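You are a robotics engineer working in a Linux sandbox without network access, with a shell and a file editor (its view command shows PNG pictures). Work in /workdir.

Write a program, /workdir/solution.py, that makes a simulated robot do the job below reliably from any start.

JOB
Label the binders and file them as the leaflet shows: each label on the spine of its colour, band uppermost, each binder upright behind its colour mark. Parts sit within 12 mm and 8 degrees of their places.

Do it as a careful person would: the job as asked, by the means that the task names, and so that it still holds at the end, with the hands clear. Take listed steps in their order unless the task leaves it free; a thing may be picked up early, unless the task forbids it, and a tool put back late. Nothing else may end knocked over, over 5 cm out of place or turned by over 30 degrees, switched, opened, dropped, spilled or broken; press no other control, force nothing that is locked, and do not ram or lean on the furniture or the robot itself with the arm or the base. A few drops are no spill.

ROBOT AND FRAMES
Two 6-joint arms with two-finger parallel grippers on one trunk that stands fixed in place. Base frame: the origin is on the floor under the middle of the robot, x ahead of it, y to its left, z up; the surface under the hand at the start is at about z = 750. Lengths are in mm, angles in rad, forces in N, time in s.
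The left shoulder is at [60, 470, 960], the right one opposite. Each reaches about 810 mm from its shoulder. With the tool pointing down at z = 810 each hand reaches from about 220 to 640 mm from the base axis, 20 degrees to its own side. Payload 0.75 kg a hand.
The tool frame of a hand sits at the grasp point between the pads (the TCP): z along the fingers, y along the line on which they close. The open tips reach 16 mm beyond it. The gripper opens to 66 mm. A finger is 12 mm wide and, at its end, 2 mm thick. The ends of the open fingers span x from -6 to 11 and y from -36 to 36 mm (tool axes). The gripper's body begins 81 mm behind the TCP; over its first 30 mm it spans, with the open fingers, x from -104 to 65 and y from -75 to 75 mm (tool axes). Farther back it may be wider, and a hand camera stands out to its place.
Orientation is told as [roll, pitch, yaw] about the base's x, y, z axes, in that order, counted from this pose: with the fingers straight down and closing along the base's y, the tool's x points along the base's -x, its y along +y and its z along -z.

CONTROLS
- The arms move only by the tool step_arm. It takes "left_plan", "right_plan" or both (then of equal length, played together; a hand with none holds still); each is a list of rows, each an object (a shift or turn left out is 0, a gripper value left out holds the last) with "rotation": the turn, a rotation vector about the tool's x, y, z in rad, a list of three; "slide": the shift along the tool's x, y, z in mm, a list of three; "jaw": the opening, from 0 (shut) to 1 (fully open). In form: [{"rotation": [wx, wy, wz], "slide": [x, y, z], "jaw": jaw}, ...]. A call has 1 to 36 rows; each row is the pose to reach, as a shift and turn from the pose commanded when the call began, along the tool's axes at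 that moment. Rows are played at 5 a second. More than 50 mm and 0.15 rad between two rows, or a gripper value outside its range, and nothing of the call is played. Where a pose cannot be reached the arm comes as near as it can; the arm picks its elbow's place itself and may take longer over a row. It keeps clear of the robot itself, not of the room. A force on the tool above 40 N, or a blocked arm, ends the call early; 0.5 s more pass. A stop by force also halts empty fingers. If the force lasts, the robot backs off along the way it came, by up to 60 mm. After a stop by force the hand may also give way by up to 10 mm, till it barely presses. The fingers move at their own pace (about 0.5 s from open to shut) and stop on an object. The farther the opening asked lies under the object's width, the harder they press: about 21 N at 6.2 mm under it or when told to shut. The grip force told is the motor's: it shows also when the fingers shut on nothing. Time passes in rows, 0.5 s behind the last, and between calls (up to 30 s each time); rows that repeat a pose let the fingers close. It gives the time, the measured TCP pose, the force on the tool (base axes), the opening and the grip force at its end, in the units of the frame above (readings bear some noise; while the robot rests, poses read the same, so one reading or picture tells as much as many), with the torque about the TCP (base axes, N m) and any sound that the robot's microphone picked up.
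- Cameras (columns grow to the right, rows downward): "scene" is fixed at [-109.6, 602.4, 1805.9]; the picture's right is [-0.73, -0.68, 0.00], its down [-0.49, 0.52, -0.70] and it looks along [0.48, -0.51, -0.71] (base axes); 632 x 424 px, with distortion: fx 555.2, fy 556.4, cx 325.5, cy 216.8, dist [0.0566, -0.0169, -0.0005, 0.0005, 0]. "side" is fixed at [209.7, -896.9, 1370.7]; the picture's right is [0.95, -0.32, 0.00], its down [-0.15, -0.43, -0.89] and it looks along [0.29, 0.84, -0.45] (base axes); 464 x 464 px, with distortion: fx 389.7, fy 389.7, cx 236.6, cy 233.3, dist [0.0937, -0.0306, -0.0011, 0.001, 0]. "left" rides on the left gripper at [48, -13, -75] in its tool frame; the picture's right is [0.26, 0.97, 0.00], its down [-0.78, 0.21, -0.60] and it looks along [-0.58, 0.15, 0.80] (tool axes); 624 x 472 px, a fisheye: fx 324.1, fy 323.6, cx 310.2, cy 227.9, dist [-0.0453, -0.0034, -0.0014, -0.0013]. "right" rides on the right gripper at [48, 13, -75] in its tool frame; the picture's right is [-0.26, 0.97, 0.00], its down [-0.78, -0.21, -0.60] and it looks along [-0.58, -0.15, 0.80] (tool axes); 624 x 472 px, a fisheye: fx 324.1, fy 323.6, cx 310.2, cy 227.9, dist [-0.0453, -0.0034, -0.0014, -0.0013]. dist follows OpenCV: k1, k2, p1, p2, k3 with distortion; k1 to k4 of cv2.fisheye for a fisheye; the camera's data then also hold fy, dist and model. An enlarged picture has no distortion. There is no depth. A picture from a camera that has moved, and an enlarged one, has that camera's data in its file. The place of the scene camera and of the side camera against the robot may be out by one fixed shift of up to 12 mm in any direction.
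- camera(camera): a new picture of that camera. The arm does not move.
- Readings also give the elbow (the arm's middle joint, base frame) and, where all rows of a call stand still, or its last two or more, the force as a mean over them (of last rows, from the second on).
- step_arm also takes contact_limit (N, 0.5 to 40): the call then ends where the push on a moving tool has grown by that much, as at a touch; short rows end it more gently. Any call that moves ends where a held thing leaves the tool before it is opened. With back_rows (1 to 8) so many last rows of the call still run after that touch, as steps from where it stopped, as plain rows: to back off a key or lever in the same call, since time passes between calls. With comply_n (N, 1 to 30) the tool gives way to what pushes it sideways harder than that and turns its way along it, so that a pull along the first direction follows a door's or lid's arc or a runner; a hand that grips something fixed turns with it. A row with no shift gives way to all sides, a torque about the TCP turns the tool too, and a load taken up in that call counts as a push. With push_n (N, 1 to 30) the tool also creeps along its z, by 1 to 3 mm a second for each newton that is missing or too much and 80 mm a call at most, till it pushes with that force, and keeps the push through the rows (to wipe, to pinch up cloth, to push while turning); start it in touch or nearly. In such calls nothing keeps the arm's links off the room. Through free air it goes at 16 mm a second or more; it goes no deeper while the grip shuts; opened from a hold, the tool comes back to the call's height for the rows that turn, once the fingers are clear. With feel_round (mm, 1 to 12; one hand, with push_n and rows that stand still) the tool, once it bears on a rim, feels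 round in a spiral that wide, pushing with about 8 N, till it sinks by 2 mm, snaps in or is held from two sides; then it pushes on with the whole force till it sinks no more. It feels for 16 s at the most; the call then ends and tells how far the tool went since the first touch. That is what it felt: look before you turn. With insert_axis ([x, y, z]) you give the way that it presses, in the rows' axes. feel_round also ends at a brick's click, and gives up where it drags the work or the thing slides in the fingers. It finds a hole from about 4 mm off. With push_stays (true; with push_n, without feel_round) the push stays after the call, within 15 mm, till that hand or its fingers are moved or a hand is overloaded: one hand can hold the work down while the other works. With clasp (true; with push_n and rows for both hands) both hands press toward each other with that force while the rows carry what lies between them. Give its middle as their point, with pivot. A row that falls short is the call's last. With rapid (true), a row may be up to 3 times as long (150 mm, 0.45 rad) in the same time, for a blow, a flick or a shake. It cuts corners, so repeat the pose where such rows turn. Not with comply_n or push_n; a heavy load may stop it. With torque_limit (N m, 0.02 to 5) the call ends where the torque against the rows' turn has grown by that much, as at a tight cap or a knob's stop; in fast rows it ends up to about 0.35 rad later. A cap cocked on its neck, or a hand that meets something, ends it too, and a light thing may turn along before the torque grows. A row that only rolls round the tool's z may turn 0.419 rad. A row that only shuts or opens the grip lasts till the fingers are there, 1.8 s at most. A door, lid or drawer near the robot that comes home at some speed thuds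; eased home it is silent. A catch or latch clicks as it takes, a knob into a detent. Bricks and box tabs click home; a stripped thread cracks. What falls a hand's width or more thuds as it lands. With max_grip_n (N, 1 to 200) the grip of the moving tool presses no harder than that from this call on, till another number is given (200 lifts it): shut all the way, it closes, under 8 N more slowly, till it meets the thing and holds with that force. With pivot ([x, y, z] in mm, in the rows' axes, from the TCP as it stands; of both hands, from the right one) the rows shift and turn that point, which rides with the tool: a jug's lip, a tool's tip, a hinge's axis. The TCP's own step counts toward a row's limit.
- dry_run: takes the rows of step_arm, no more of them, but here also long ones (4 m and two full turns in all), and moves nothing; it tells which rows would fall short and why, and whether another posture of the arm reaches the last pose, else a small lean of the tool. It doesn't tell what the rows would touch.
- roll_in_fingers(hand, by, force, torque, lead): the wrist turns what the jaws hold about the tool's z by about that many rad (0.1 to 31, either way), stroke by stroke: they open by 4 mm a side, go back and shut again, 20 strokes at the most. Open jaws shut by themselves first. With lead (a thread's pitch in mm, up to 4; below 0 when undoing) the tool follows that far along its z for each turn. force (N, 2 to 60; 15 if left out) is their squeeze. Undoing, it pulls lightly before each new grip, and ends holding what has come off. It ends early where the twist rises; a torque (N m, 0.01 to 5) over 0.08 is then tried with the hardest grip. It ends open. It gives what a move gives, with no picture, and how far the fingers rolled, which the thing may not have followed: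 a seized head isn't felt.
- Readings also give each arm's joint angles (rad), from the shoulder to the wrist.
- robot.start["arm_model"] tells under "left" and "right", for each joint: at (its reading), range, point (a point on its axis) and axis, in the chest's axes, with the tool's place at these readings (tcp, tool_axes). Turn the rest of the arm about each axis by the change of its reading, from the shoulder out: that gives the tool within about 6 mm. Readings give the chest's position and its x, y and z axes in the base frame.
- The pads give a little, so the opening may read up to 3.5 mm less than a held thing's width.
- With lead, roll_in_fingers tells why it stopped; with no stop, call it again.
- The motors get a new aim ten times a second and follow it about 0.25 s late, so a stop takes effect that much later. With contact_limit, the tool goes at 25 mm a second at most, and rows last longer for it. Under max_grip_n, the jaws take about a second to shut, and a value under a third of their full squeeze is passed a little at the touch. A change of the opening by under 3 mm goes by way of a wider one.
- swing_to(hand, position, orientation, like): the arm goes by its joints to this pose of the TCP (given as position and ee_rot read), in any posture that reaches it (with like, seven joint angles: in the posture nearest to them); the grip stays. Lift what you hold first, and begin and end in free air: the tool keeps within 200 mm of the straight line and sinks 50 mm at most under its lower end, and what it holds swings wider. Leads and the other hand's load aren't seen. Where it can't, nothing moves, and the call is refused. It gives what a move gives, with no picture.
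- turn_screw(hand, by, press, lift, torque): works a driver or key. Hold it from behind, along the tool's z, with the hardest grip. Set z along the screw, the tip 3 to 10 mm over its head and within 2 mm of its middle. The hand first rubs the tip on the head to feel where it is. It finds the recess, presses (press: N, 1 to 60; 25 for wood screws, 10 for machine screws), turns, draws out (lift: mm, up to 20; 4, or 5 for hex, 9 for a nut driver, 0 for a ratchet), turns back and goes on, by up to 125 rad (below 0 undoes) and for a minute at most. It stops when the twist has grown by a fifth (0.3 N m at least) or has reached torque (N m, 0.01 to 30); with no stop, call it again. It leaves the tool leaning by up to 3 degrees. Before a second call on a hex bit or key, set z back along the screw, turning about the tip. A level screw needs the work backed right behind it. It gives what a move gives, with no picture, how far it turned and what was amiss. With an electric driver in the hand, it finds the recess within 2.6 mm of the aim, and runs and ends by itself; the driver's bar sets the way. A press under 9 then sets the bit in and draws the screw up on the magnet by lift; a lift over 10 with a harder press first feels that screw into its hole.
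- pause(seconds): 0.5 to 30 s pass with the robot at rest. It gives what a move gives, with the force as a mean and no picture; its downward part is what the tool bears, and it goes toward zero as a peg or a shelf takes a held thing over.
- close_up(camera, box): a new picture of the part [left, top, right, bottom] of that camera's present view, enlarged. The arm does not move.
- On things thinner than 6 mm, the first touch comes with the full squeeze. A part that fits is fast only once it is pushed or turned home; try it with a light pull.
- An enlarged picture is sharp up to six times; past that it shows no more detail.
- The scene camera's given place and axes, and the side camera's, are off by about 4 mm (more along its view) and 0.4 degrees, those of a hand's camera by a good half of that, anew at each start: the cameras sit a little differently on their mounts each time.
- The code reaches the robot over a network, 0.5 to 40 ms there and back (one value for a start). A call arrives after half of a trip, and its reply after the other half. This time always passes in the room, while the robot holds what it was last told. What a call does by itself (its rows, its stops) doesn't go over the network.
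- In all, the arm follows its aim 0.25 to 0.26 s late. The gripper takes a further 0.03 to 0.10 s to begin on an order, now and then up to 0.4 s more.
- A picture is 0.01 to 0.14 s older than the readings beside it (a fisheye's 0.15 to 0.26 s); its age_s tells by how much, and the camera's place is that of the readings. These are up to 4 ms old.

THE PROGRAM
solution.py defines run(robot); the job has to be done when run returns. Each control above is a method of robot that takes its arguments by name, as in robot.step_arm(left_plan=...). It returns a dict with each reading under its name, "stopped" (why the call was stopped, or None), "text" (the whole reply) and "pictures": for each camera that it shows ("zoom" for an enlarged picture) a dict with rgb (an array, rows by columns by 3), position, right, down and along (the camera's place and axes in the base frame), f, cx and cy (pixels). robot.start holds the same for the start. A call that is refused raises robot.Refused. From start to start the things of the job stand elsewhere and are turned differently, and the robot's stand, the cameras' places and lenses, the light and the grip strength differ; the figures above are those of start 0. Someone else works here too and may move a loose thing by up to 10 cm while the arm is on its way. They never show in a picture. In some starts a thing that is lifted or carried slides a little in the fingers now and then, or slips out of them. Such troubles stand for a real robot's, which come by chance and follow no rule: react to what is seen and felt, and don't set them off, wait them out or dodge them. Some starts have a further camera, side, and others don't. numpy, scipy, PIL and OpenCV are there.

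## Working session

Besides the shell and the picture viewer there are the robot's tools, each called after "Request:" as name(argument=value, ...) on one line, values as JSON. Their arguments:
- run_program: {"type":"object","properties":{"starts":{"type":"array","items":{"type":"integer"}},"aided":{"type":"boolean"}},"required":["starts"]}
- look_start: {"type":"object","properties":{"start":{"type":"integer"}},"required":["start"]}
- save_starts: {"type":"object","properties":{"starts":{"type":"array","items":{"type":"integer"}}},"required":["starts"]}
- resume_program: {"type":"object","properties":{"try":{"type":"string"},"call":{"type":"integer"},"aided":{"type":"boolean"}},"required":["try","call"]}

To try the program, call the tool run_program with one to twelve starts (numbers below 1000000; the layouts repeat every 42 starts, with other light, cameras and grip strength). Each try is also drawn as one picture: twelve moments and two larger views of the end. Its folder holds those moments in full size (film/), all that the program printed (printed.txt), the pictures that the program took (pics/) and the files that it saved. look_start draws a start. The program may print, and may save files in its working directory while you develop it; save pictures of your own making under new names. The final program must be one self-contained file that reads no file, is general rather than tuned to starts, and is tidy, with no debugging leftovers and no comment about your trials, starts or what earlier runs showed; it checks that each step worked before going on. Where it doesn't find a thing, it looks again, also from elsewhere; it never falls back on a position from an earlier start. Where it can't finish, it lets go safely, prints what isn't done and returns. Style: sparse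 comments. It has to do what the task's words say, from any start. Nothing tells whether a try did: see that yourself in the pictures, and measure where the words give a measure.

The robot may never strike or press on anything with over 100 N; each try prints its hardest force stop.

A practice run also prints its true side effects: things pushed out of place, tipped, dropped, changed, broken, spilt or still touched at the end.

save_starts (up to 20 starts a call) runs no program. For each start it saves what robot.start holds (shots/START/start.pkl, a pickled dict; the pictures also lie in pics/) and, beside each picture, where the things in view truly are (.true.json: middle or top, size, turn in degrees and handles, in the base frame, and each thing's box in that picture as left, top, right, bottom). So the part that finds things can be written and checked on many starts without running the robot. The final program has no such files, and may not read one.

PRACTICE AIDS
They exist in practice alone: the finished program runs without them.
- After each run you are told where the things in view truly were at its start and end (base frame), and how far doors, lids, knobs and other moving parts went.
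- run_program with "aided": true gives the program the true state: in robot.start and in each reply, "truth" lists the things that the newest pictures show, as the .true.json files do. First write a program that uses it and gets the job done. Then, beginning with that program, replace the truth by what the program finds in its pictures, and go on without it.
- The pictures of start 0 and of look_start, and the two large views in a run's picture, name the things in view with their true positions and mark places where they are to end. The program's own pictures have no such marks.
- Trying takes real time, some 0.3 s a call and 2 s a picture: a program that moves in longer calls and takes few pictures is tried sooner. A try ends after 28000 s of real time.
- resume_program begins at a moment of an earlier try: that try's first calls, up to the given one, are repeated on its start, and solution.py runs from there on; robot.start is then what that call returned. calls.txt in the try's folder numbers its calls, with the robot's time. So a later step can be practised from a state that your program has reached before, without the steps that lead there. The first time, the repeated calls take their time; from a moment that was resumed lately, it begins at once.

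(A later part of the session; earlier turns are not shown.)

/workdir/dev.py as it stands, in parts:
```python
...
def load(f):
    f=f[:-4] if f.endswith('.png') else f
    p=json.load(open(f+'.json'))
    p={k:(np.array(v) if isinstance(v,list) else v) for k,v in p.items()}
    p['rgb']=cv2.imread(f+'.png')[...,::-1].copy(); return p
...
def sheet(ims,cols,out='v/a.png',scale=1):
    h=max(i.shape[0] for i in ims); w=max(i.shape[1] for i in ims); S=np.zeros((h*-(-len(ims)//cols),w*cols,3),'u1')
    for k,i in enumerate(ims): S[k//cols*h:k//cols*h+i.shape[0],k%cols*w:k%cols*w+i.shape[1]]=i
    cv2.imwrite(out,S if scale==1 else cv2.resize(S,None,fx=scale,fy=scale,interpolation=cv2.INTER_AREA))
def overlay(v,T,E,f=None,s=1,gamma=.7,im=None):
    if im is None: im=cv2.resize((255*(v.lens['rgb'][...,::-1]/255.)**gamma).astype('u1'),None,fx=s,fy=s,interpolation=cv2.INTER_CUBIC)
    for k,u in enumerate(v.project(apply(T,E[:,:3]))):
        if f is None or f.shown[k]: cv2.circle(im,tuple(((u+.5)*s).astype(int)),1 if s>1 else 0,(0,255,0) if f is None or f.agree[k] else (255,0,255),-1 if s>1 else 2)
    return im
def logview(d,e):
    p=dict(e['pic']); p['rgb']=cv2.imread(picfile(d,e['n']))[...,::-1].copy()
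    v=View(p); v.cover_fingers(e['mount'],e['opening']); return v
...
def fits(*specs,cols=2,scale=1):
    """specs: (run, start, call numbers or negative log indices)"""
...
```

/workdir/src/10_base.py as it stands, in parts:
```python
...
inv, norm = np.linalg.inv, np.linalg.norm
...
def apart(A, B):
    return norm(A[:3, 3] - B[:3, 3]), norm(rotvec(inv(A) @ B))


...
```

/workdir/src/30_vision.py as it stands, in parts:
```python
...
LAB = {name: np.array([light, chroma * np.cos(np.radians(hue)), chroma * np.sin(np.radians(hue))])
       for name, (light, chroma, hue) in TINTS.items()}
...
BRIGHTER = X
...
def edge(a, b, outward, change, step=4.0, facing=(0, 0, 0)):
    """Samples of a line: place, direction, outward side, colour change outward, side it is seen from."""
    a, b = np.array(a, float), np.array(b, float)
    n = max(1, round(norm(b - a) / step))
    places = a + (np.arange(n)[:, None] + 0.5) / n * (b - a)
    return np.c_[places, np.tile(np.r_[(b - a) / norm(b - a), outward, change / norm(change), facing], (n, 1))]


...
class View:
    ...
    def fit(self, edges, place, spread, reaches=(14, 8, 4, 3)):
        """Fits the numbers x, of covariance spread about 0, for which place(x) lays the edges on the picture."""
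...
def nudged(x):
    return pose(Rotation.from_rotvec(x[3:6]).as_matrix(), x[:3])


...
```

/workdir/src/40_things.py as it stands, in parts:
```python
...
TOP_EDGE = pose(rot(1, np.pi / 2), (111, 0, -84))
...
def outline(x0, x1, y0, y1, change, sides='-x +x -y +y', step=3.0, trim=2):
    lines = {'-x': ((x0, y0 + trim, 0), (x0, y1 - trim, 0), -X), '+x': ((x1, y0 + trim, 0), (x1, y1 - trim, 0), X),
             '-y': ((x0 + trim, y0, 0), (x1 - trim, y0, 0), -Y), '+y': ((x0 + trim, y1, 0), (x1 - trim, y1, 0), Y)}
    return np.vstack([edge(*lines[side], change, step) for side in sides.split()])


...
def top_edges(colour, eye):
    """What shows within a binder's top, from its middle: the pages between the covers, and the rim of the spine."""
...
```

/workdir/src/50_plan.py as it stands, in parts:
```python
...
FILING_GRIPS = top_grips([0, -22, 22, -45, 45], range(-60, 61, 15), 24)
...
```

```bash
cd /workdir; cat dev.py; cat /tmp/b.py; ls runs | tail -30; nproc; free -g; cat runs/025_start7/dbg.txt | cut -c1-200 | tail -90
```

```text
import json,glob,os,sys
for _f in sorted(glob.glob('/workdir/src/[1-9]0_*.py')): exec(compile(open(_f).read(),_f,'exec'))
def project0(p,P):
    d=np.atleast_2d(P)-p['position']; x,y,z=d@p['right'],d@p['down'],d@p['along']
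    if p.get('model')=='fisheye':
        r=np.hypot(x,y)+1e-9; t=np.arctan2(r,z); k=p['dist']; g=t*(1+k[0]*t**2+k[1]*t**4+k[2]*t**6+k[3]*t**8)/r; u,v=x*g,y*g
    else:
        u,v=x/z,y/z
        if 'dist' in p:
            k=p['dist']; r2=u*u+v*v; g=1+k[0]*r2+k[1]*r2**2+k[4]*r2**3
            u,v=u*g+2*k[2]*u*v+k[3]*(r2+2*u*u),v*g+k[2]*(r2+2*v*v)+2*k[3]*u*v
    return np.c_[p['f']*u+p['cx'],p.get('fy',p['f'])*v+p['cy']]
def load(f):
    f=f[:-4] if f.endswith('.png') else f
    p=json.load(open(f+'.json'))
    p={k:(np.array(v) if isinstance(v,list) else v) for k,v in p.items()}
    p['rgb']=cv2.imread(f+'.png')[...,::-1].copy(); return p
def rectify(p,T,xr,yr,s,grid=10,gamma=1):
    A,B=np.meshgrid(np.arange(xr[0],xr[1],1/s),np.arange(yr[1],yr[0],-1/s))
    P=np.c_[A.ravel(),B.ravel(),0*A.ravel()]@T[:3,:3].T+T[:3,3]
    u=project0(p,P).astype('f4').reshape(*A.shape,2)
    im=cv2.remap(p['rgb'],u[...,0],u[...,1],cv2.INTER_CUBIC)[...,::-1]
    im=(255*(im/255.)**gamma).astype('u1').copy()
    if grid:
      for x in range(int(np.ceil(xr[0]/grid)*grid),xr[1],grid):
        c=int(round((x-xr[0])*s)); im[::6,c]=(255,255,0); cv2.putText(im,str(x),(c+1,im.shape[0]-4),0,.33,(255,255,255),1)
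      for y in range(int(np.ceil(yr[0]/grid)*grid),yr[1],grid):
        c=min(int(round((yr[1]-y)*s)),im.shape[0]-1); im[c,::6]=(255,255,0); cv2.putText(im,str(y),(1,c-1),0,.33,(255,255,255),1)
    return im
def truths(s):
    T={}
    for f in glob.glob(f'/workdir/shots/{s}/pics/*.true.json'):
        for t in json.load(open(f))['things']: T[t['name']]=t
    return T
def sheet(ims,cols,out='v/a.png',scale=1):
    h=max(i.shape[0] for i in ims); w=max(i.shape[1] for i in ims); S=np.zeros((h*-(-len(ims)//cols),w*cols,3),'u1')
    for k,i in enumerate(ims): S[k//cols*h:k//cols*h+i.shape[0],k%cols*w:k%cols*w+i.shape[1]]=i
    cv2.imwrite(out,S if scale==1 else cv2.resize(S,None,fx=scale,fy=scale,interpolation=cv2.INTER_AREA))
def overlay(v,T,E,f=None,s=1,gamma=.7,im=None):
    if im is None: im=cv2.resize((255*(v.lens['rgb'][...,::-1]/255.)**gamma).astype('u1'),None,fx=s,fy=s,interpolation=cv2.INTER_CUBIC)
    for k,u in enumerate(v.project(apply(T,E[:,:3]))):
        if f is None or f.shown[k]: cv2.circle(im,tuple(((u+.5)*s).astype(int)),1 if s>1 else 0,(0,255,0) if f is None or f.agree[k] else (255,0,255),-1 if s>1 else 2)
    return im
def logview(d,e):
    p=dict(e['pic']); p['rgb']=cv2.imread(picfile(d,e['n']))[...,::-1].copy()
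    v=View(p); v.cover_fingers(e['mount'],e['opening']); return v
def trueplace(t,n):
    if 'holder' in n: return flat(*t['centre'][:2],750,np.radians(t['yaw']))
    return flat(*t['centre'][:2],BLOCK_TOP if 'block' in n else t['foot_top_z'][1],np.radians(t['yaw']+90))

def picfile(d,n):
    calls=[int(l.split()[0]) for l in open(d+'/calls.txt') if l.split()[-1:]==['camera']]
    fs=[f for f in sorted(glob.glob(d+'/pics/*.png'),key=lambda f:int(os.path.basename(f).split('_')[0])) if '/000_' not in f]
    return fs[calls.index(n)]
def fitview(d,e,s=1):
    v=logview(d,e)
    class F: shown=e['shown']; agree=e['agree']
    x=e['x'] if len(e['x'])==15 else np.zeros(15)
    T=fk(e['side'],e['q']+e['error'][:6]+x[:6]); T[:3,3]=fk(e['side'],e['q'])[:3,3]+e['error'][6:]+x[6:9]
    im=overlay(v,inv(T@e['mount'])@e['place'],e['edges'],F,s)
    cv2.putText(im,f"{d.split('start')[1]} #{e['n']} "+' '.join(str(t) for t in e['tag'][:5]),(5,15),0,.5,(255,255,255),1); return im
def fits(*specs,cols=2,scale=1):
    """specs: (run, start, call numbers or negative log indices)"""
    ims=[]
    for r,s,*ns in specs:
        d=glob.glob(f'/workdir/runs/{r:03d}_start{s}*')[0] if not os.path.exists(f'/workdir/runs/{r:03d}_start{s}') else f'/workdir/runs/{r:03d}_start{s}'
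        L=pickle.load(open(d+'/log.pkl','rb'))
        for n in ns:
            es=[L[n]] if n<0 else [e for e in L if e['n']==n][:1]
            ims+= [fitview(d,e) for e in es] or [cv2.imread(picfile(d,n))]
    sheet(ims,cols,scale=scale)
class FA(Arm):
    def __init__(s,e):
        s.side=e['side']; s.q=e['q']; s.error=e['error']; s.doubt=e['doubt']; s.mount=e['mount']; s.opening=e['opening']; s.load=e['load']; s.label=None
exec(open('/workdir/dev.py').read())
import time
class R: 
    def __init__(s,n): s.start=pickle.load(open(f'/workdir/shots/{n}/start.pkl','rb'))
def truejob(s):
    T=truths(s); J=Job(R(s)); J.holder=trueplace(T['binder holder'],'holder')
    J.block=trueplace(T['label block'],'block') if 'label block' in T else None
    for c in LEAFLET_MARKS:
        if c+' binder' in T: J.binders[c]=trueplace(T[c+' binder'],'b')
        if c+' spine label' in T and J.block is not None: J.labels[c]=int(round(apply(inv(J.block),T[c+' spine label']['centre'])[1]/36.3+2.5))
    return J
if __name__=='__main__':
  for s in range(40):
    J=truejob(s); t=time.time()
    f=[J.filing_choice(c,J.holder) for c in ('red','orange')]
    print(s,(inv(J.holder)@np.r_[SHOULDER['right'],1])[:2].round(),[(round(float(x[0]),2),int(x[2][2,3]+84),int(np.degrees(np.arcsin(-x[2][2,2]))),ENTRIES.index(x[3])) for x in f],round(time.time()-t,1))
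014_start28
015_start28
016_start28
017_start28
018_start2
018_start28
018_start37
018_start7
019_start28
020_start34
021_start13
021_start2
021_start34
021_start8
022_start2
022_start34
023_start16
023_start20
023_start7
024_start16
024_start20
024_start7
025_start1
025_start10
025_start2
025_start20
025_start25
025_start3
025_start5
025_start7
2
               total        used        free      shared  buff/cache   available
Mem:               3           0           3           0           0           3
Swap:              0           0           0
label yellow 56 1.0 [ 0.4 -0.1] 0.1  #394
pressed r 487.1 [251.9 -99.  933.4] e [2.6 2.3 0.1] 0.7 F [ 0.7  0.7 15.9] o 0.0 17.3   
pressed r 493.4 [252.6 -79.2 933.3] e [1.3 0.1 0. ] 0.8 F [ 1.7  1.  14.9] o 0.0 16.9   
pressed r 499.3 [ 249.5 -123.   933.5] e [2.2 0.2 0.2] 1.0 F [-0.1  0.  17. ] o 0.0 16.8   
binder yellow 4 178 0.99 32 69 0 | err [ 2.3 -1.4] 0.7 #415
label yellow 56 1.0 [ 0.5 -0.2] -0.1  #415
   true ('yellow spine label', [246.0, -103.0, 918.0], 174.0, 0) ('yellow binder', [251.0, -64.0, 834.0], 174.0, 90) 
upright 1.0 [ 310. -152.  972.] -40.0 
binder yellow 4 124 0.9 0 87 1 | err [-1.   0.6] 0.2 #418
  home 6.9 1.3 
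at top r 513.5 [ 239.6 -161.   884.5] e [-0.5 -0.4 -0.3] 0.2 F [-2.7 -5.3  2.7] o 39.7 0.0   
tipped r 517.7 [255.    6.6 995.1]  F [ -4.2 -11.1  -4.5] o 21.4 25.8   
over station r 522.8 [ 270.1 -120.7  970.9]  F [0.8 0.8 1.4] o 21.4 25.4   
down r 523.9 [ 271.4 -118.9  963.4] e [-0.1  1.4  4.6] 0.6 F [-1.2  6.5 13.2] o 21.6 26.0   
upright yellow 4 217 0.73 1 [ 308.2 -152.9]  #432
   true ('yellow spine label', [239.0, -98.0, 900.0], -130.0, 90) ('yellow binder', [303.0, -153.0, 861.0], -130.0, 0) 
filing 1.0 -3.700000000000003 0.0 [(-98, 95), (-80, 50)] 
upright yellow 4 133 1.0 0 [ 307.5 -153.4]  #435
  home 1.8 0.4 
   true ('yellow binder', [303.0, -153.0, 861.0], -130.0, 0) 
at top r 535.5 [ 310.3 -154.9  964.3] e [-0.1  0.9  1. ] 0.5 F [0.6 1.3 3. ] o 40.0 0.1   
held top 67 1.0 [ 3.3  0.3 -5.2] [ 0.  -1.3  0.1] #442 
holder 4 66 0.7 1 | err [2.1 0.6] 0.7 #442
  home 7.2 0.5 
   true ('yellow binder', [354.0, -397.0, 956.0], -75.0, 0) ('binder holder', [453.0, -390.0, 845.0], -75.0, 0) 
entering r 548.1 [ 452.6 -371.7 1020.8] e [-0.6 -1.  -0.7] 0.2 F [-8.7 -4.1 -4.9] o 21.4 25.8   
down r 549.8 [ 451.1 -371.8  974.9] e [ 0.7 -0.3  1.4] 0.5 F [ 1.6 -0.7  0.7] o 21.4 25.9   
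held top 68 1.0 [ 2.1  0.2 -0.8] [0.  0.5 0.1] #449 
holder 4 103 0.68 1 | err [ 0.3 -1. ] 0.6 #449
   true ('yellow binder', [448.0, -373.0, 871.0], -75.0, 1) ('binder holder', [453.0, -390.0, 845.0], -75.0, 0) 
in slot [ 1.3  0.6 -6.3] [ 0.1 -0.4  0.3] 
holder 4 102 0.73 0 | err [ 0.7 -1. ] 0.6 #453
   true ('yellow binder', [449.0, -374.0, 867.0], -75.0, 0) ('binder holder', [453.0, -390.0, 845.0], -75.0, 0) ('yellow spine label', [368.0, -397.0, 906.0], -75.0, 90) 
===== blue 
station 0.7013364209797223 [250. -60.] -95.0 
binder blue 4 98 0.99 0 28 1 | err [-3.2  0.9] 0.8 #457
  home 1.6 0.6 
at binder l 565.8 [480.3 367.  919.4] e [0.5 0.2 0.7] 0.5 F [1.4 0.1 2. ] o 36.3 0.0   
shut l 566.5 [480.5 367.2 919.3] e [0.7 0.4 0.6] 0.4 F [ 5.3 -1.9  0.1] o 21.4 25.9   
lifted l 569.2 [ 440.2  367.3 1104.8]  F [-0.1  1.9 -6.5] o 21.4 25.9   
over station l 577.0 [249.2 -59.6 922.4]  F [-3.1  5.9 -4.2] o 21.4 25.5   
down l 578.7 [251.2 -62.7 914.9] e [ 0.9 -2.9  3.7] 1.0 F [-1.4  2.   3.6] o 21.6 26.0   
binder blue 4 112 0.97 0 26 1 | err [-1.4  1.5] 1.8 #473
block False 132 0.83 0 | err [0.5 1.4] 0.4 #477
  home 8.1 1.4 
at label r 595.1 [ 475.7 -133.8  821.8] e [-0.9 -0.5  0.3] 0.3 F [-5.8 -5.7  0.6] o 29.5 0.1   
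shut r 596.4 [ 475.5 -133.9  821.9] e [-1.1 -0.6  0.4] 0.4 F [-3.5 -3.9  0.4] o 17.7 7.2   
lifted r 598.3 [ 474.8 -134.2  861.9]  F [-0.5  0.8 -3.4] o 17.7 7.6   
held label 36 1.0 [ 0.4 -1.1 -0.6] [0.1 1.8 0.2] 
binder blue 10 42 1.0 0 10 0 | err [ 2.8 -0. ] 1.1 #487
  home 4.3 2.0 
over spine r 605.9 [253.5 -82.1 941.9] e [0.3 0.3 1. ] 0.1 F [-0.2  1.1  1.3] o 17.7 7.0   
   true ('blue spine label', [231.0, -100.0, 951.0], 174.0, 3) ('blue binder', [252.0, -64.0, 834.0], 173.0, 90) 
binder blue 4 80 0.74 0 42 1 | err [ 3.3 -0.2] 1.0 #495
label blue 56 1.0 [-0.3  0.3] 0.1  #495
   true ('blue spine label', [248.0, -102.0, 918.0], 173.0, 0) ('blue binder', [252.0, -64.0, 834.0], 173.0, 90) 
binder blue 4 80 0.71 0 33 0 | err [ 3.5 -0.3] 1.1 #498
label blue 56 1.0 [-0.4  0.4] 0.1  #498
pressed r 616.0 [ 253.8 -105.2  934. ] e [2.2 1.4 0.7] 1.2 F [ 0.4 -0.  18.1] o 0.0 20.9   
pressed r 620.7 [254.1 -82.9 933.7] e [0.4 1.8 0.4] 1.1 F [-3.  -5.6 13.1] o 0.0 21.0   
pressed r 626.3 [ 250.4 -128.   933.9] e [1.1 0.5 0.6] 1.1 F [ 0.7 -0.4 16.7] o 0.0 20.7   
binder blue 4 79 0.7 0 32 1 | err [ 3.8 -0.2] 1.1 #516
label blue 56 1.0 [-0.4  0.3] 0.1  #516
   true ('blue spine label', [249.0, -102.0, 918.0], 173.0, 0) ('blue binder', [253.0, -64.0, 834.0], 173.0, 90) 
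upright 1.0 [ 310. -152.  972.] -40.0 
binder blue 4 92 0.68 0 60 2 | err [-1.9  1.4] 0.6 #519
  home 12.0 1.4 
at top r 639.5 [ 239.7 -160.9  883.2] e [-0.5 -1.2 -1.6] 0.3 F [-2.4 -4.4  2.3] o 39.8 0.1   
tipped r 643.9 [259.7   4.  995.6]  F [ -3.5 -11.4  -5. ] o 21.4 26.2   
over station r 650.4 [ 272.6 -121.3  970.7]  F [-0.2 -2.6 -5.5] o 21.4 26.2   
down r 652.0 [ 272.6 -118.6  965.2] e [-0.1  1.7  5.4] 1.1 F [-0.3 -1.1  8.7] o 21.4 26.3   
upright blue 4 216 0.72 2 [ 307.6 -152.1]  #537
   true ('blue spine label', [239.0, -96.0, 899.0], -131.0, 90) ('blue binder', [302.0, -152.0, 861.0], -131.0, 0) 
filing 1.0 -3.700000000000003 0.0 [(-98, 95), (-80, 50)] 
upright blue 4 129 1.0 0 [ 306.8 -153. ]  #540
  home 2.1 0.5 
   true ('blue binder', [302.0, -152.0, 861.0], -131.0, 0) 
at top r 664.0 [ 309.4 -155.1  964.6] e [-0.2  0.3  1.3] 0.2 F [0.8 1.9 3.5] o 39.7 0.0   
held top 69 1.0 [ 7.7 -0.  -6.7] [ 0.  -0.2  0. ] #548 
holder 4 38 0.58 1 | err [ 2.7 -0.9] 0.7 #548
holder 10 43 0.67 0 | err [ 7.4 -3.4] 0.4 #548
holder 21 43 0.61 0 | err [ 5.1 -1.1] 2.4 #548
Traceback (most recent call last):
  File "solution.py", line 1445, in run
    S.stand_upright(c); S.file(c)
                        ~~~~~~^^^
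  File "solution.py", line 1386, in file
    raise Trouble('the holder is not where it was')
<run_path>.Trouble: the holder is not where it was
 
```

View /workdir/start0/pics/000_scene.png

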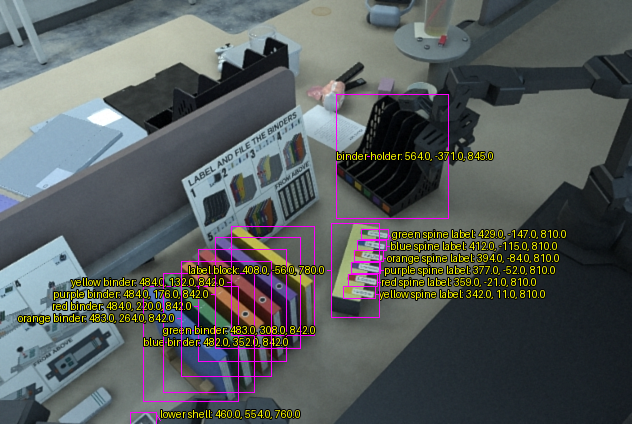

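```bash
cd /workdir; for s in 1 2 3 5 10 20 25; do echo "== $s"; grep -E "^holder|=====|held top|filing|drag|Trouble|error|in slot" runs/025_start$s/dbg.txt | cut -c1-150; done
```

```text
== 1
error right [-7.2 -5.7 -5.7 60.  21.8  2.   3.5 -0.3  3.7] 18.124181561326953 
holder 21 381 0.67 1 | err [6.2 3.1] 0.3 #20
holder 4 98 0.5 3 | err [6.  3.9] 0.8 #23
holder 10 100 0.51 3 | err [6.6 5.2] 1.4 #23
holder 21 68 0.25 1 | err [-34.6  48.8] -2.2 #23
holder 4 489 0.76 2 | err [3.9 4.1] 0.2 #26
error left [ -3.9   0.2   0.2  49.9 -23.8 -49.5   0.7   2.2   0.4] 11.652488713708385 
===== orange 
drag 1 [ 566.9 -371.9] [ 479.2 -392.5] -0.0 
holder 4 177 0.79 1 | err [-0.4  2. ] -0.1 #38
dragged r 64.4 [ 372.4 -414.6  814.3] e [ 2.  -0.3  1. ] 0.5 F [ 8.9  0.3 -1.3] o 2.9 32.9   
holder 10 487 0.75 2 | err [4.8 1.4] 0.5 #47
filing 0.6009870383666893 -35.4350288425444 -45.0 [(-84, 145), (-60, 90), (-40, 52)] 
    raise Trouble(f'the {arm.side} arm finds no free way')
<run_path>.Trouble: the right arm finds no free way
== 2
error right [  4.1  -2.   -2.  -67.3 -18.1 -37.   -2.2  -0.3   0.3] 21.306522400582352 
error right [  7.6  -1.6  -1.6 -68.3 -15.5 -40.7  -0.4  -0.1  -0.7] 18.650644620377246 
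holder 21 402 0.63 1 | err [ -2.4 -10.6] -1.2 #20
holder 4 277 0.66 7 | err [-3.5 -7.7] -0.7 #23
error left [ -2.3  -2.1  -2.1  16.9 -12.   -3.3   0.9   1.    1.6] 14.342125975804846 
===== orange 
drag 0.9964070299067794 [ 603.5 -458.7] [ 408.5 -456.2] 0.0 
holder 4 34 0.15 2 | err [ -4.4 -10.4] -1.3 #35
holder 10 149 0.7 8 | err [ 7.2 -9. ] 0.3 #35
holder 4 169 0.72 1 | err [ 6.8 -9.4] 0.3 #38
dragged r 67.3 [ 297.5 -451.   813.5] e [-0.   0.2  0.1] 0.4 F [ 6.2 -2.1 -1.7] o 2.9 21.0   
holder 10 335 0.55 1 | err [-1.8  2. ] -1.5 #46
holder 21 338 0.54 1 | err [-3.3  2.6] -1.7 #46
holder 10 267 0.74 5 | err [ -6.2 -11.4] -1.1 #49
filing 0.6581661376739856 -8.564971157455602 45.0 [(-14, 212), (-14, 130), (-14, 55)] 
held top 67 0.87 [ 5.7  0.2 -7.6] [-0.  -0.2 -0.4] #143 
holder 4 46 0.79 3 | err [-5.9 -6.1] -1.0 #143
holder 10 46 0.79 0 | err [-5.3  0.7] -0.6 #143
holder 21 46 0.78 0 | err [-3.3  4.7] -0.1 #143
    raise Trouble('the holder is not where it was')
<run_path>.Trouble: the holder is not where it was
== 3
error right [ -2.1  -0.3  -0.3  31.  -10.8 -16.6   1.6  -0.7   2.8] 20.175474881113736 
error right [ -5.3   0.1   0.1  31.7  -1.2 -27.8   0.8  -0.6   0.9] 13.696055818341678 
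holder 21 343 0.78 0 | err [0.1 1.6] 0.4 #20
holder 4 520 0.83 1 | err [-0.6  1. ] 0.4 #23
error left [  0.   -3.5  -3.5 -42.9  41.5 -21.    3.    2.7  -2.3] 14.66094343311392 
===== orange 
drag 0.35883759333233056 [ 593.4 -430. ] [ 565.5 -441. ] 0.0 
holder 4 214 0.87 1 | err [-0.9 -0.2] 0.5 #35
dragged r 60.5 [ 476.3 -503.5  814. ] e [ 1.9  1.3 -0.7] 0.1 F [12.2 -0.9 -4.4] o 2.8 33.1   
holder 10 335 0.61 3 | err [1.8 1.9] -0.0 #44
filing 0.6232504623841618 -60.10018867790191 -60.0 [(-14, 212), (-14, 130), (-14, 55)] 
held top 56 0.9 [ 0.1 -0.4 -7.3] [0.  1.2 0.2] #139 
holder 4 25 0.78 0 | err [1.6 2.8] 0.0 #139
holder 10 26 0.81 0 | err [1.4 3.9] 0.1 #139
holder 21 23 0.74 0 | err [8.6 3.8] 3.3 #139
    raise Trouble('the holder is not where it was')
<run_path>.Trouble: the holder is not where it was
== 5
error right [  1.6  -2.6  -2.6 -25.9 -22.9 -10.9   0.2  -1.2   1.2] 21.436359993765706 
error right [  3.5  -3.9  -3.9 -21.8 -25.9 -12.7  -0.8   1.    2. ] 14.773885583265713 
holder 21 231 0.75 0 | err [7.6 1.9] 0.5 #20
holder 4 270 0.69 2 | err [5.2 1.6] 0.3 #23
error left [-1.3  1.9  1.9 40.4 -5.5 25.7 -0.2 -1.  -0.8] 20.94498065541781 
error left [-4.7  1.8  1.8 44.7 -5.4 27.5 -1.3 -0.1 -1.8] 13.552363176628827 
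===== red 
    raise Trouble(f'the {arm.side} arm finds no free way')
<run_path>.Trouble: the left arm finds no free way
== 10
error right [  1.7   3.7   3.7 -31.7   4.4 -54.3  -1.6   0.5   0.2] 15.666365025636932 
holder 21 304 0.78 0 | err [-2.2 -2. ] -0.1 #17
holder 4 371 0.57 1 | err [-2.7 -1.7] -0.1 #20
holder 10 357 0.63 1 | err [-2.3 -1.5] -0.0 #20
error left [  5.5  -2.6  -2.6 -85.7 -25.5  49.2  -0.3   3.4  -2.7] 15.356717248744623 
===== red 
filing 0.7900528299625795 -4.445706005997579 -30.0 [(-14, 212), (-14, 130), (-14, 55)] 
held top 64 0.75 [-9.9 -0.3 -1.5] [-0.   0.2  0.3] #123 
holder 4 0 0.0 0 | err [-2.3 -1.5] -0.0 #123
holder 10 0 0.0 0 | err [-2.3 -1.5] -0.0 #123
holder 21 48 0.19 0 | err [110.5  85.8] -31.4 #123
    raise Trouble('the holder is not where it was')
<run_path>.Trouble: the holder is not where it was
== 20
error right [-4.5  1.3  1.3 66.9  6.7 26.7  2.2  1.   2.5] 20.686360922665827 
error right [-5.8  3.4  3.4 73.1  1.3 21.5  1.4  0.9 -0.9] 13.621787582860593 
holder 21 553 0.87 0 | err [5.6 5.4] 1.6 #23
holder 4 519 0.83 5 | err [1.8 4.7] 0.9 #26
error left [-1.1 -0.7 -0.7 26.  32.  -7.3 -1.8 -0.9  1.1] 14.759888209545029 
===== red 
filing 0.964434246518072 -3.700000000000003 0.0 [(-98, 95), (-80, 50)] 
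held top 34 0.89 [-0.3  0.5 -0.7] [-0.  -0.1 -0.1] #135 
holder 4 108 0.71 0 | err [2.9 4.6] 1.3 #135
held top 34 0.89 [-0.   0.5 -0.4] [-0.  -0.1 -0. ] #144 
holder 4 304 0.9 0 | err [1.6 4.5] 1.2 #144
in slot [ 1.9  1.3 -2.7] [-0.  -1.  -0.4] 
holder 4 328 0.9 0 | err [1.5 4.4] 1.1 #148
===== blue 
    raise Trouble(f'the {colour} binder is not where it was')
<run_path>.Trouble: the blue binder is not where it was
== 25
error right [ -0.8  -1.1  -1.1 -22.7  14.6  22.9  -0.1   0.8   1.2] 21.933900257564083 
error right [  1.3  -3.   -3.  -26.9  15.8  26.2   0.2   0.3   1.8] 15.659714894682777 
holder 21 424 0.74 0 | err [ 5.9 -4.2] 0.7 #20
holder 4 315 0.75 2 | err [ 3.2 -3.6] 0.3 #23
error left [  6.4  -5.9  -5.9 -85.1  -0.9 -18.4  -0.5   2.5   1. ] 19.041053480664022 
===== red 
drag 1 [ 632.2 -524.6] [ 497.2 -522.9] 0.0 
holder 4 127 0.84 3 | err [ 0.6 -1.7] 0.3 #38
dragged r 59.5 [ 392.2 -524.7  814.3] e [6.1 0.3 1. ] 1.1 F [10.1  0.4 -0.6] o 3.0 31.6   
holder 10 556 0.85 0 | err [-0.3  0.3] 0.2 #47
filing 0.5586056606116446 34.14570600599758 -30.0 [(-98, 95), (-80, 50)] 
held top 66 0.86 [ 0.7  0.1 -7.2] [-0.   0.1  0.1] #142 
holder 4 83 0.98 0 | err [-0.3 -0.3] 0.1 #142
held top 72 0.91 [-3.7  0.1 -0.1] [-0.  -0.2  0.1] #151 
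holder 4 106 0.8 0 | err [ 0.  -0.9] -0.1 #151
in slot [-1.8  0.4  4.6] [ 0.1 -0.2 -0.2] 
holder 4 119 0.88 0 | err [ 0.3 -0.7] -0.1 #155
===== blue 
filing 1.0 -3.700000000000003 0.0 [(-98, 95), (-80, 50)] 
held top 61 0.94 [ 3.8 -0.1 -4.2] [ 0.  -1.4  0.1] #247 
holder 4 71 0.76 1 | err [-0.8 -0.8] -0.6 #247
held top 65 0.98 [ 2.5 -0.1 -0.9] [0.  0.4 0.1] #256 
holder 4 170 0.75 1 | err [ 0.  -0.2] -0.5 #256
in slot [-1.7 -0.4 -2.6] [-0.1 -0.5 -0.2] 
holder 4 193 0.76 0 | err [ 0.3 -0.1] -0.4 #260
===== yellow 
filing 1.0 -3.700000000000003 0.0 [(-98, 95), (-80, 50)] 
held top 64 0.98 [ 4.6 -0.  -7. ] [ 0.  -0.9  0.2] #357 
holder 4 43 0.66 0 | err [-0.3 -0.5] -0.7 #357
holder 10 43 0.64 0 | err [-0.5 -1.2] -1.3 #357
holder 21 41 0.61 0 | err [-0.7 -1.2] -1.5 #357
    raise Trouble('the holder is not where it was')
<run_path>.Trouble: the holder is not where it was
```

```bash
cd /workdir; python3 -c "
exec(open('dev.py').read())
fits((25,2,20,23,38,46,49),(25,1,23),cols=3)
"
```

```text
(no output)
```

View /workdir/v/a.png

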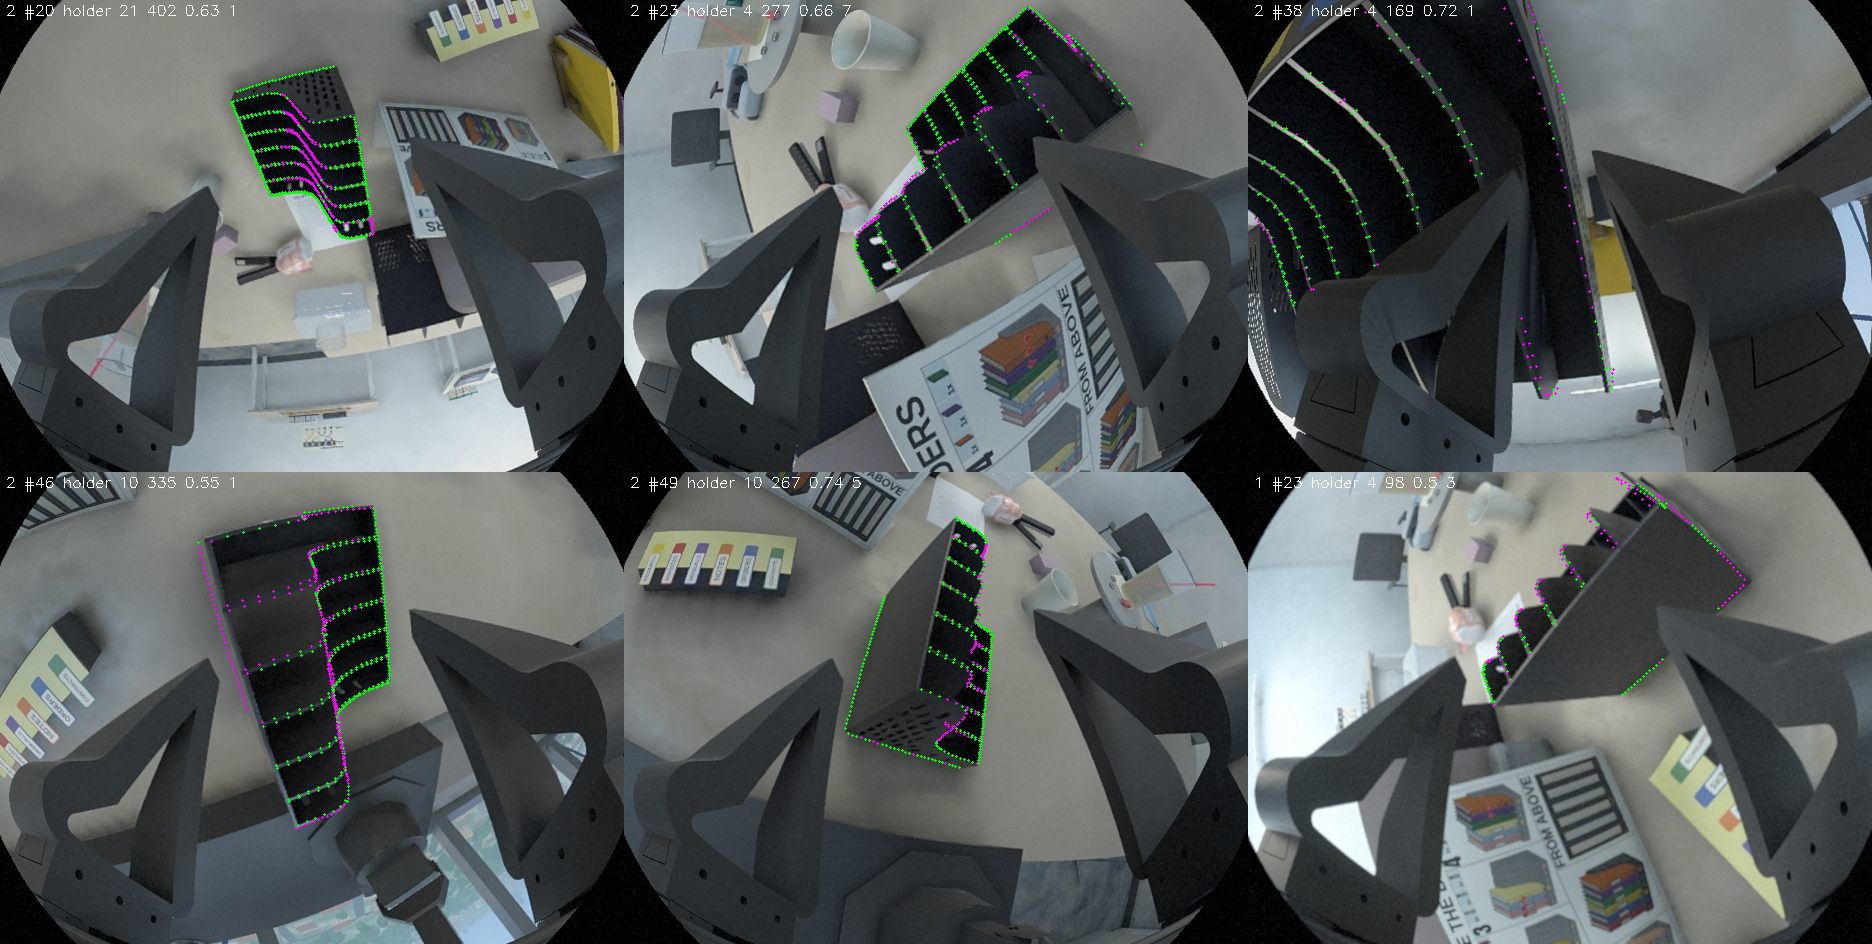

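```bash
cd /workdir; cat > /tmp/d.py <<'E'
exec(open('dev.py').read())
ims=[]
for s,n,c,G in ((7,442,'yellow',(0,0)),(7,548,'blue',(0,0)),(20,135,'red',(0,0)),(25,357,'yellow',(0,0)),(10,123,'red',None),(2,143,'orange',None)):
    d=f'runs/025_start{s}'; L=pickle.load(open(d+'/log.pkl','rb')); e=[e for e in L if e['n']==n][0]
    v=logview(d,e)
    Gs=sorted(FILING_GRIPS,key=lambda G:apart(inv(G),e['load'])[0]+100*apart(inv(G),e['load'])[1])
    top=inv(e['mount'])@inv(Gs[0])@TOP_EDGE
    E=np.vstack([top_edges(c,inv(top)[:3,3]),outline(-84,84,-11,11,X,step=4)])
    im=overlay(v,top,E,s=2,gamma=.8)[:,300:950]
    ims.append(im)
sheet(ims,3,scale=.9)
E
python3 /tmp/d.py
```

```text
(no output)
```

View /workdir/v/a.png

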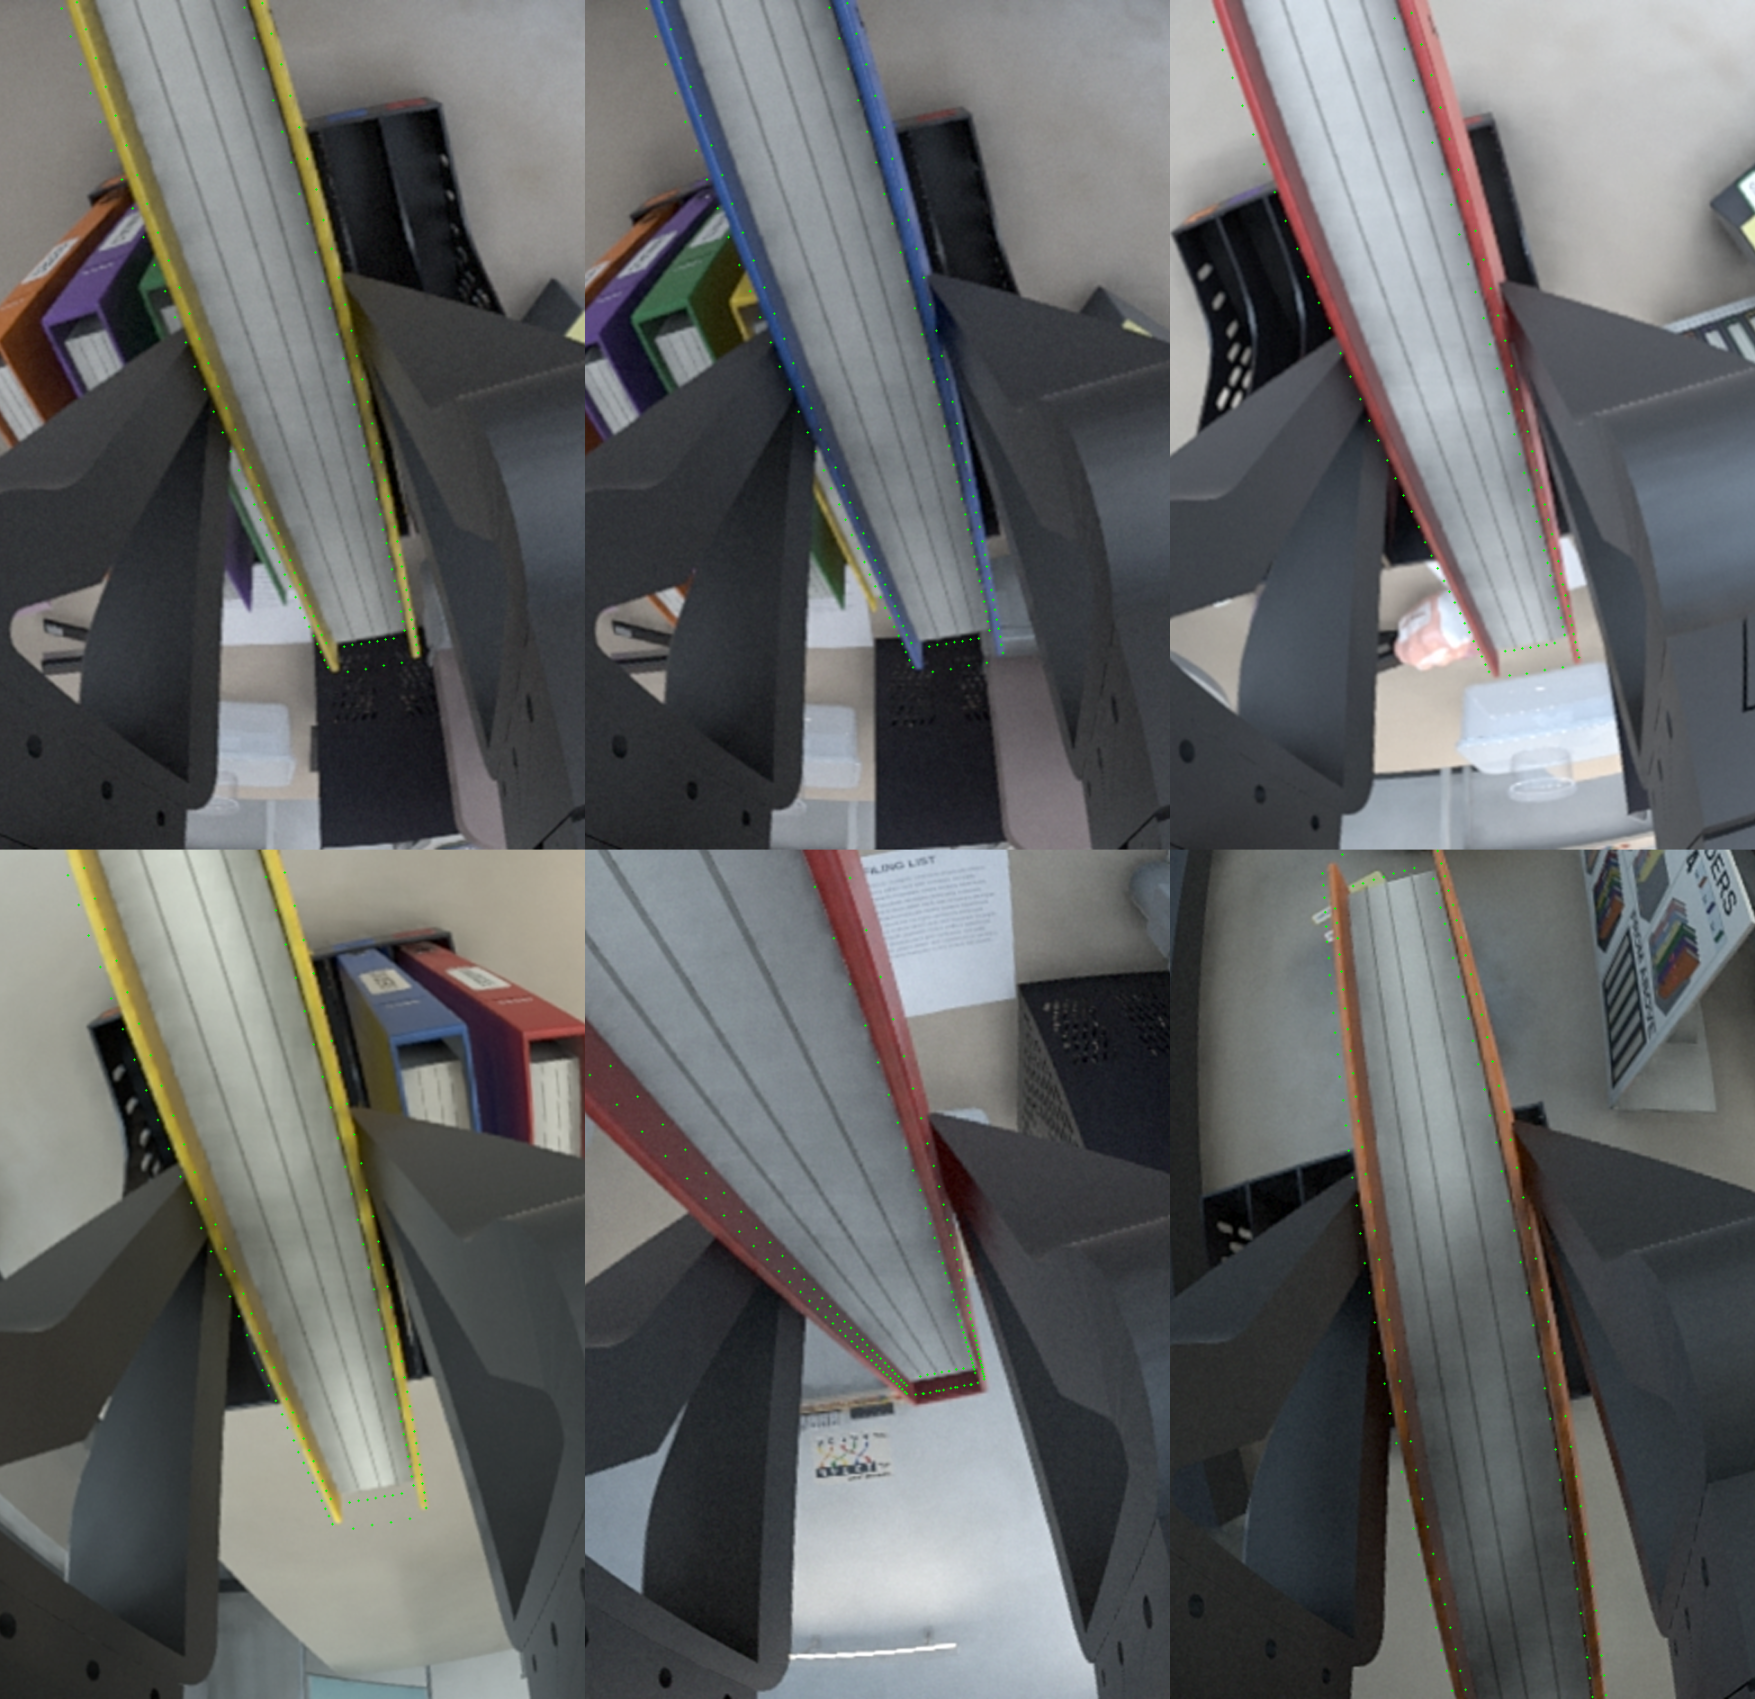

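```bash
cd /workdir; cat > /tmp/d.py <<'E'
exec(open('dev.py').read())
def top_edges2(colour, eye, w=9, d=3, wo=11):
    tint = LAB[colour] * (0, 1, 1)
    parts = [edge((x, -7, -d), (x, 7, -d), np.sign(x) * X, -BRIGHTER, 2) for x in (-74, 76)]
    for side in (1, -1):
        z = 0 if eye[1] * side > w else -d
        parts.append(edge((-70, w * side, z), (70, w * side, z), -side * Y, LAB['white'] - LAB[colour]))
        if eye[1] * side < 11:
            parts.append(edge((-82, wo * side, 0), (82, wo * side, 0), side * Y, -tint))
    if eye[0] > -84:
        parts.append(edge((-84, -10, 0), (-84, 10, 0), -X, -tint, 2))
    return np.vstack(parts)
cases=[]
for d in sorted(glob.glob('runs/025_*')):
    L=pickle.load(open(d+'/log.pkl','rb')); c=None; lines=open(d+'/dbg.txt').read().split('\n')
    for l in lines:
        if l.startswith('====='): c=l.split()[1]
        if l.startswith('held top'):
            n=int(l.split('#')[1]); e=[e for e in L if e['n']==n][0]
            Gs=sorted(FILING_GRIPS,key=lambda G:apart(inv(G),e['load'])[0]+100*apart(inv(G),e['load'])[1])
            cases.append((d,n,c,logview(d,e),inv(e['mount'])@inv(Gs[0])@TOP_EDGE))
for kw in (dict(),dict(w=8.8,d=4),dict(w=9,d=4,wo=10.8),dict(w=9,d=5,wo=11)):
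  print(kw); out=[]
  for d,n,c,v,top in cases:
    E=top_edges2(c,inv(top)[:3,3],**kw)
    f=v.fit(E,lambda x:top@nudged(x),np.diag(np.square([4, 1, 4, 0.003, 0.04, 0.006])),(12,6,3))
    out.append(np.r_[f.count,f.share,f.x[:3],np.degrees(f.x[3:])])
    if not kw: print(d[-7:],n,c,f.count,round(f.share,2),f.x[:3],np.degrees(f.x[3:]))
  print(np.mean(out,0).round(2).tolist(),np.std(out,0).round(2).tolist())
E
python3 /tmp/d.py
```

```text
{}
start10 123 red 54 0.5 [-0.4 -0.6  2.5] [0.  0.6 0.2]
_start2 143 orange 82 0.87 [ 0.8 -0.1 -2.9] [-0.  -0.3 -0.3]
start20 135 red 74 0.77 [-0.2  0.6 -0.5] [ 0.   0.1 -0.1]
start20 144 red 71 0.75 [-0.3  0.6 -0.1] [ 0.   0.6 -0.1]
start25 142 red 99 0.78 [ 0.7  0.3 -1.5] [0.  0.2 0.1]
start25 151 red 105 0.82 [ 0.6  0.3 -1.7] [0.  0.  0.1]
start25 247 blue 89 0.77 [-0.4 -0.1  0.3] [ 0.  0. -0.]
start25 256 blue 86 0.75 [-0.5 -0.   0.7] [-0.   0.3 -0. ]
start25 357 yellow 95 0.82 [-0.8  0.1 -1.9] [0.  0.3 0.1]
_start3 139 orange 72 0.87 [-3.   0.  -1.3] [0.  1.  0.2]
_start7 132 orange 83 0.87 [-0.2  0.4 -2.2] [ 0.   0.4 -0.1]
_start7 140 orange 78 0.69 [-0.   0.3 -2.4] [ 0.   0.3 -0. ]
_start7 235 purple 80 0.84 [-0.2  0.2 -1.7] [0.  0.4 0. ]
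_start7 242 purple 63 0.65 [ 4.   0.3 -0.6] [ 0.  -0.3  0.1]
_start7 335 green 80 0.84 [ 0.3  0.1 -0.9] [ 0.  -0.4 -0.1]
_start7 343 green 76 0.81 [ 0.   0.1 -0.3] [ 0.  -0.1 -0.1]
_start7 442 yellow 81 0.87 [-0.5  0.4 -1. ] [ 0.  0. -0.]
_start7 449 yellow 75 0.81 [-1.   0.5 -0.6] [ 0.   0.2 -0. ]
_start7 548 blue 78 0.82 [ 0.1  0.2 -1.6] [0.  0.2 0. ]
[80.05, 0.78, -0.06, 0.19, -0.93, 0.0, 0.18, -0.0] [11.56, 0.09, 1.25, 0.26, 1.21, 0.0, 0.33, 0.12]
{'w': 8.8, 'd': 4}
[96.84, 0.95, 0.0, 0.35, -0.11, 0.0, 0.04, -0.02] [11.38, 0.06, 1.43, 0.4, 1.24, 0.0, 0.41, 0.13]
{'w': 9, 'd': 4, 'wo': 10.8}
[87.11, 0.85, 0.22, 0.23, -0.27, 0.0, 0.07, -0.0] [10.52, 0.08, 1.38, 0.28, 1.2, 0.0, 0.33, 0.12]
{'w': 9, 'd': 5, 'wo': 11}
[98.79, 0.96, 1.12, 0.21, -0.47, 0.0, -0.12, 0.0] [12.05, 0.05, 1.6, 0.29, 1.33, 0.0, 0.46, 0.12]
```

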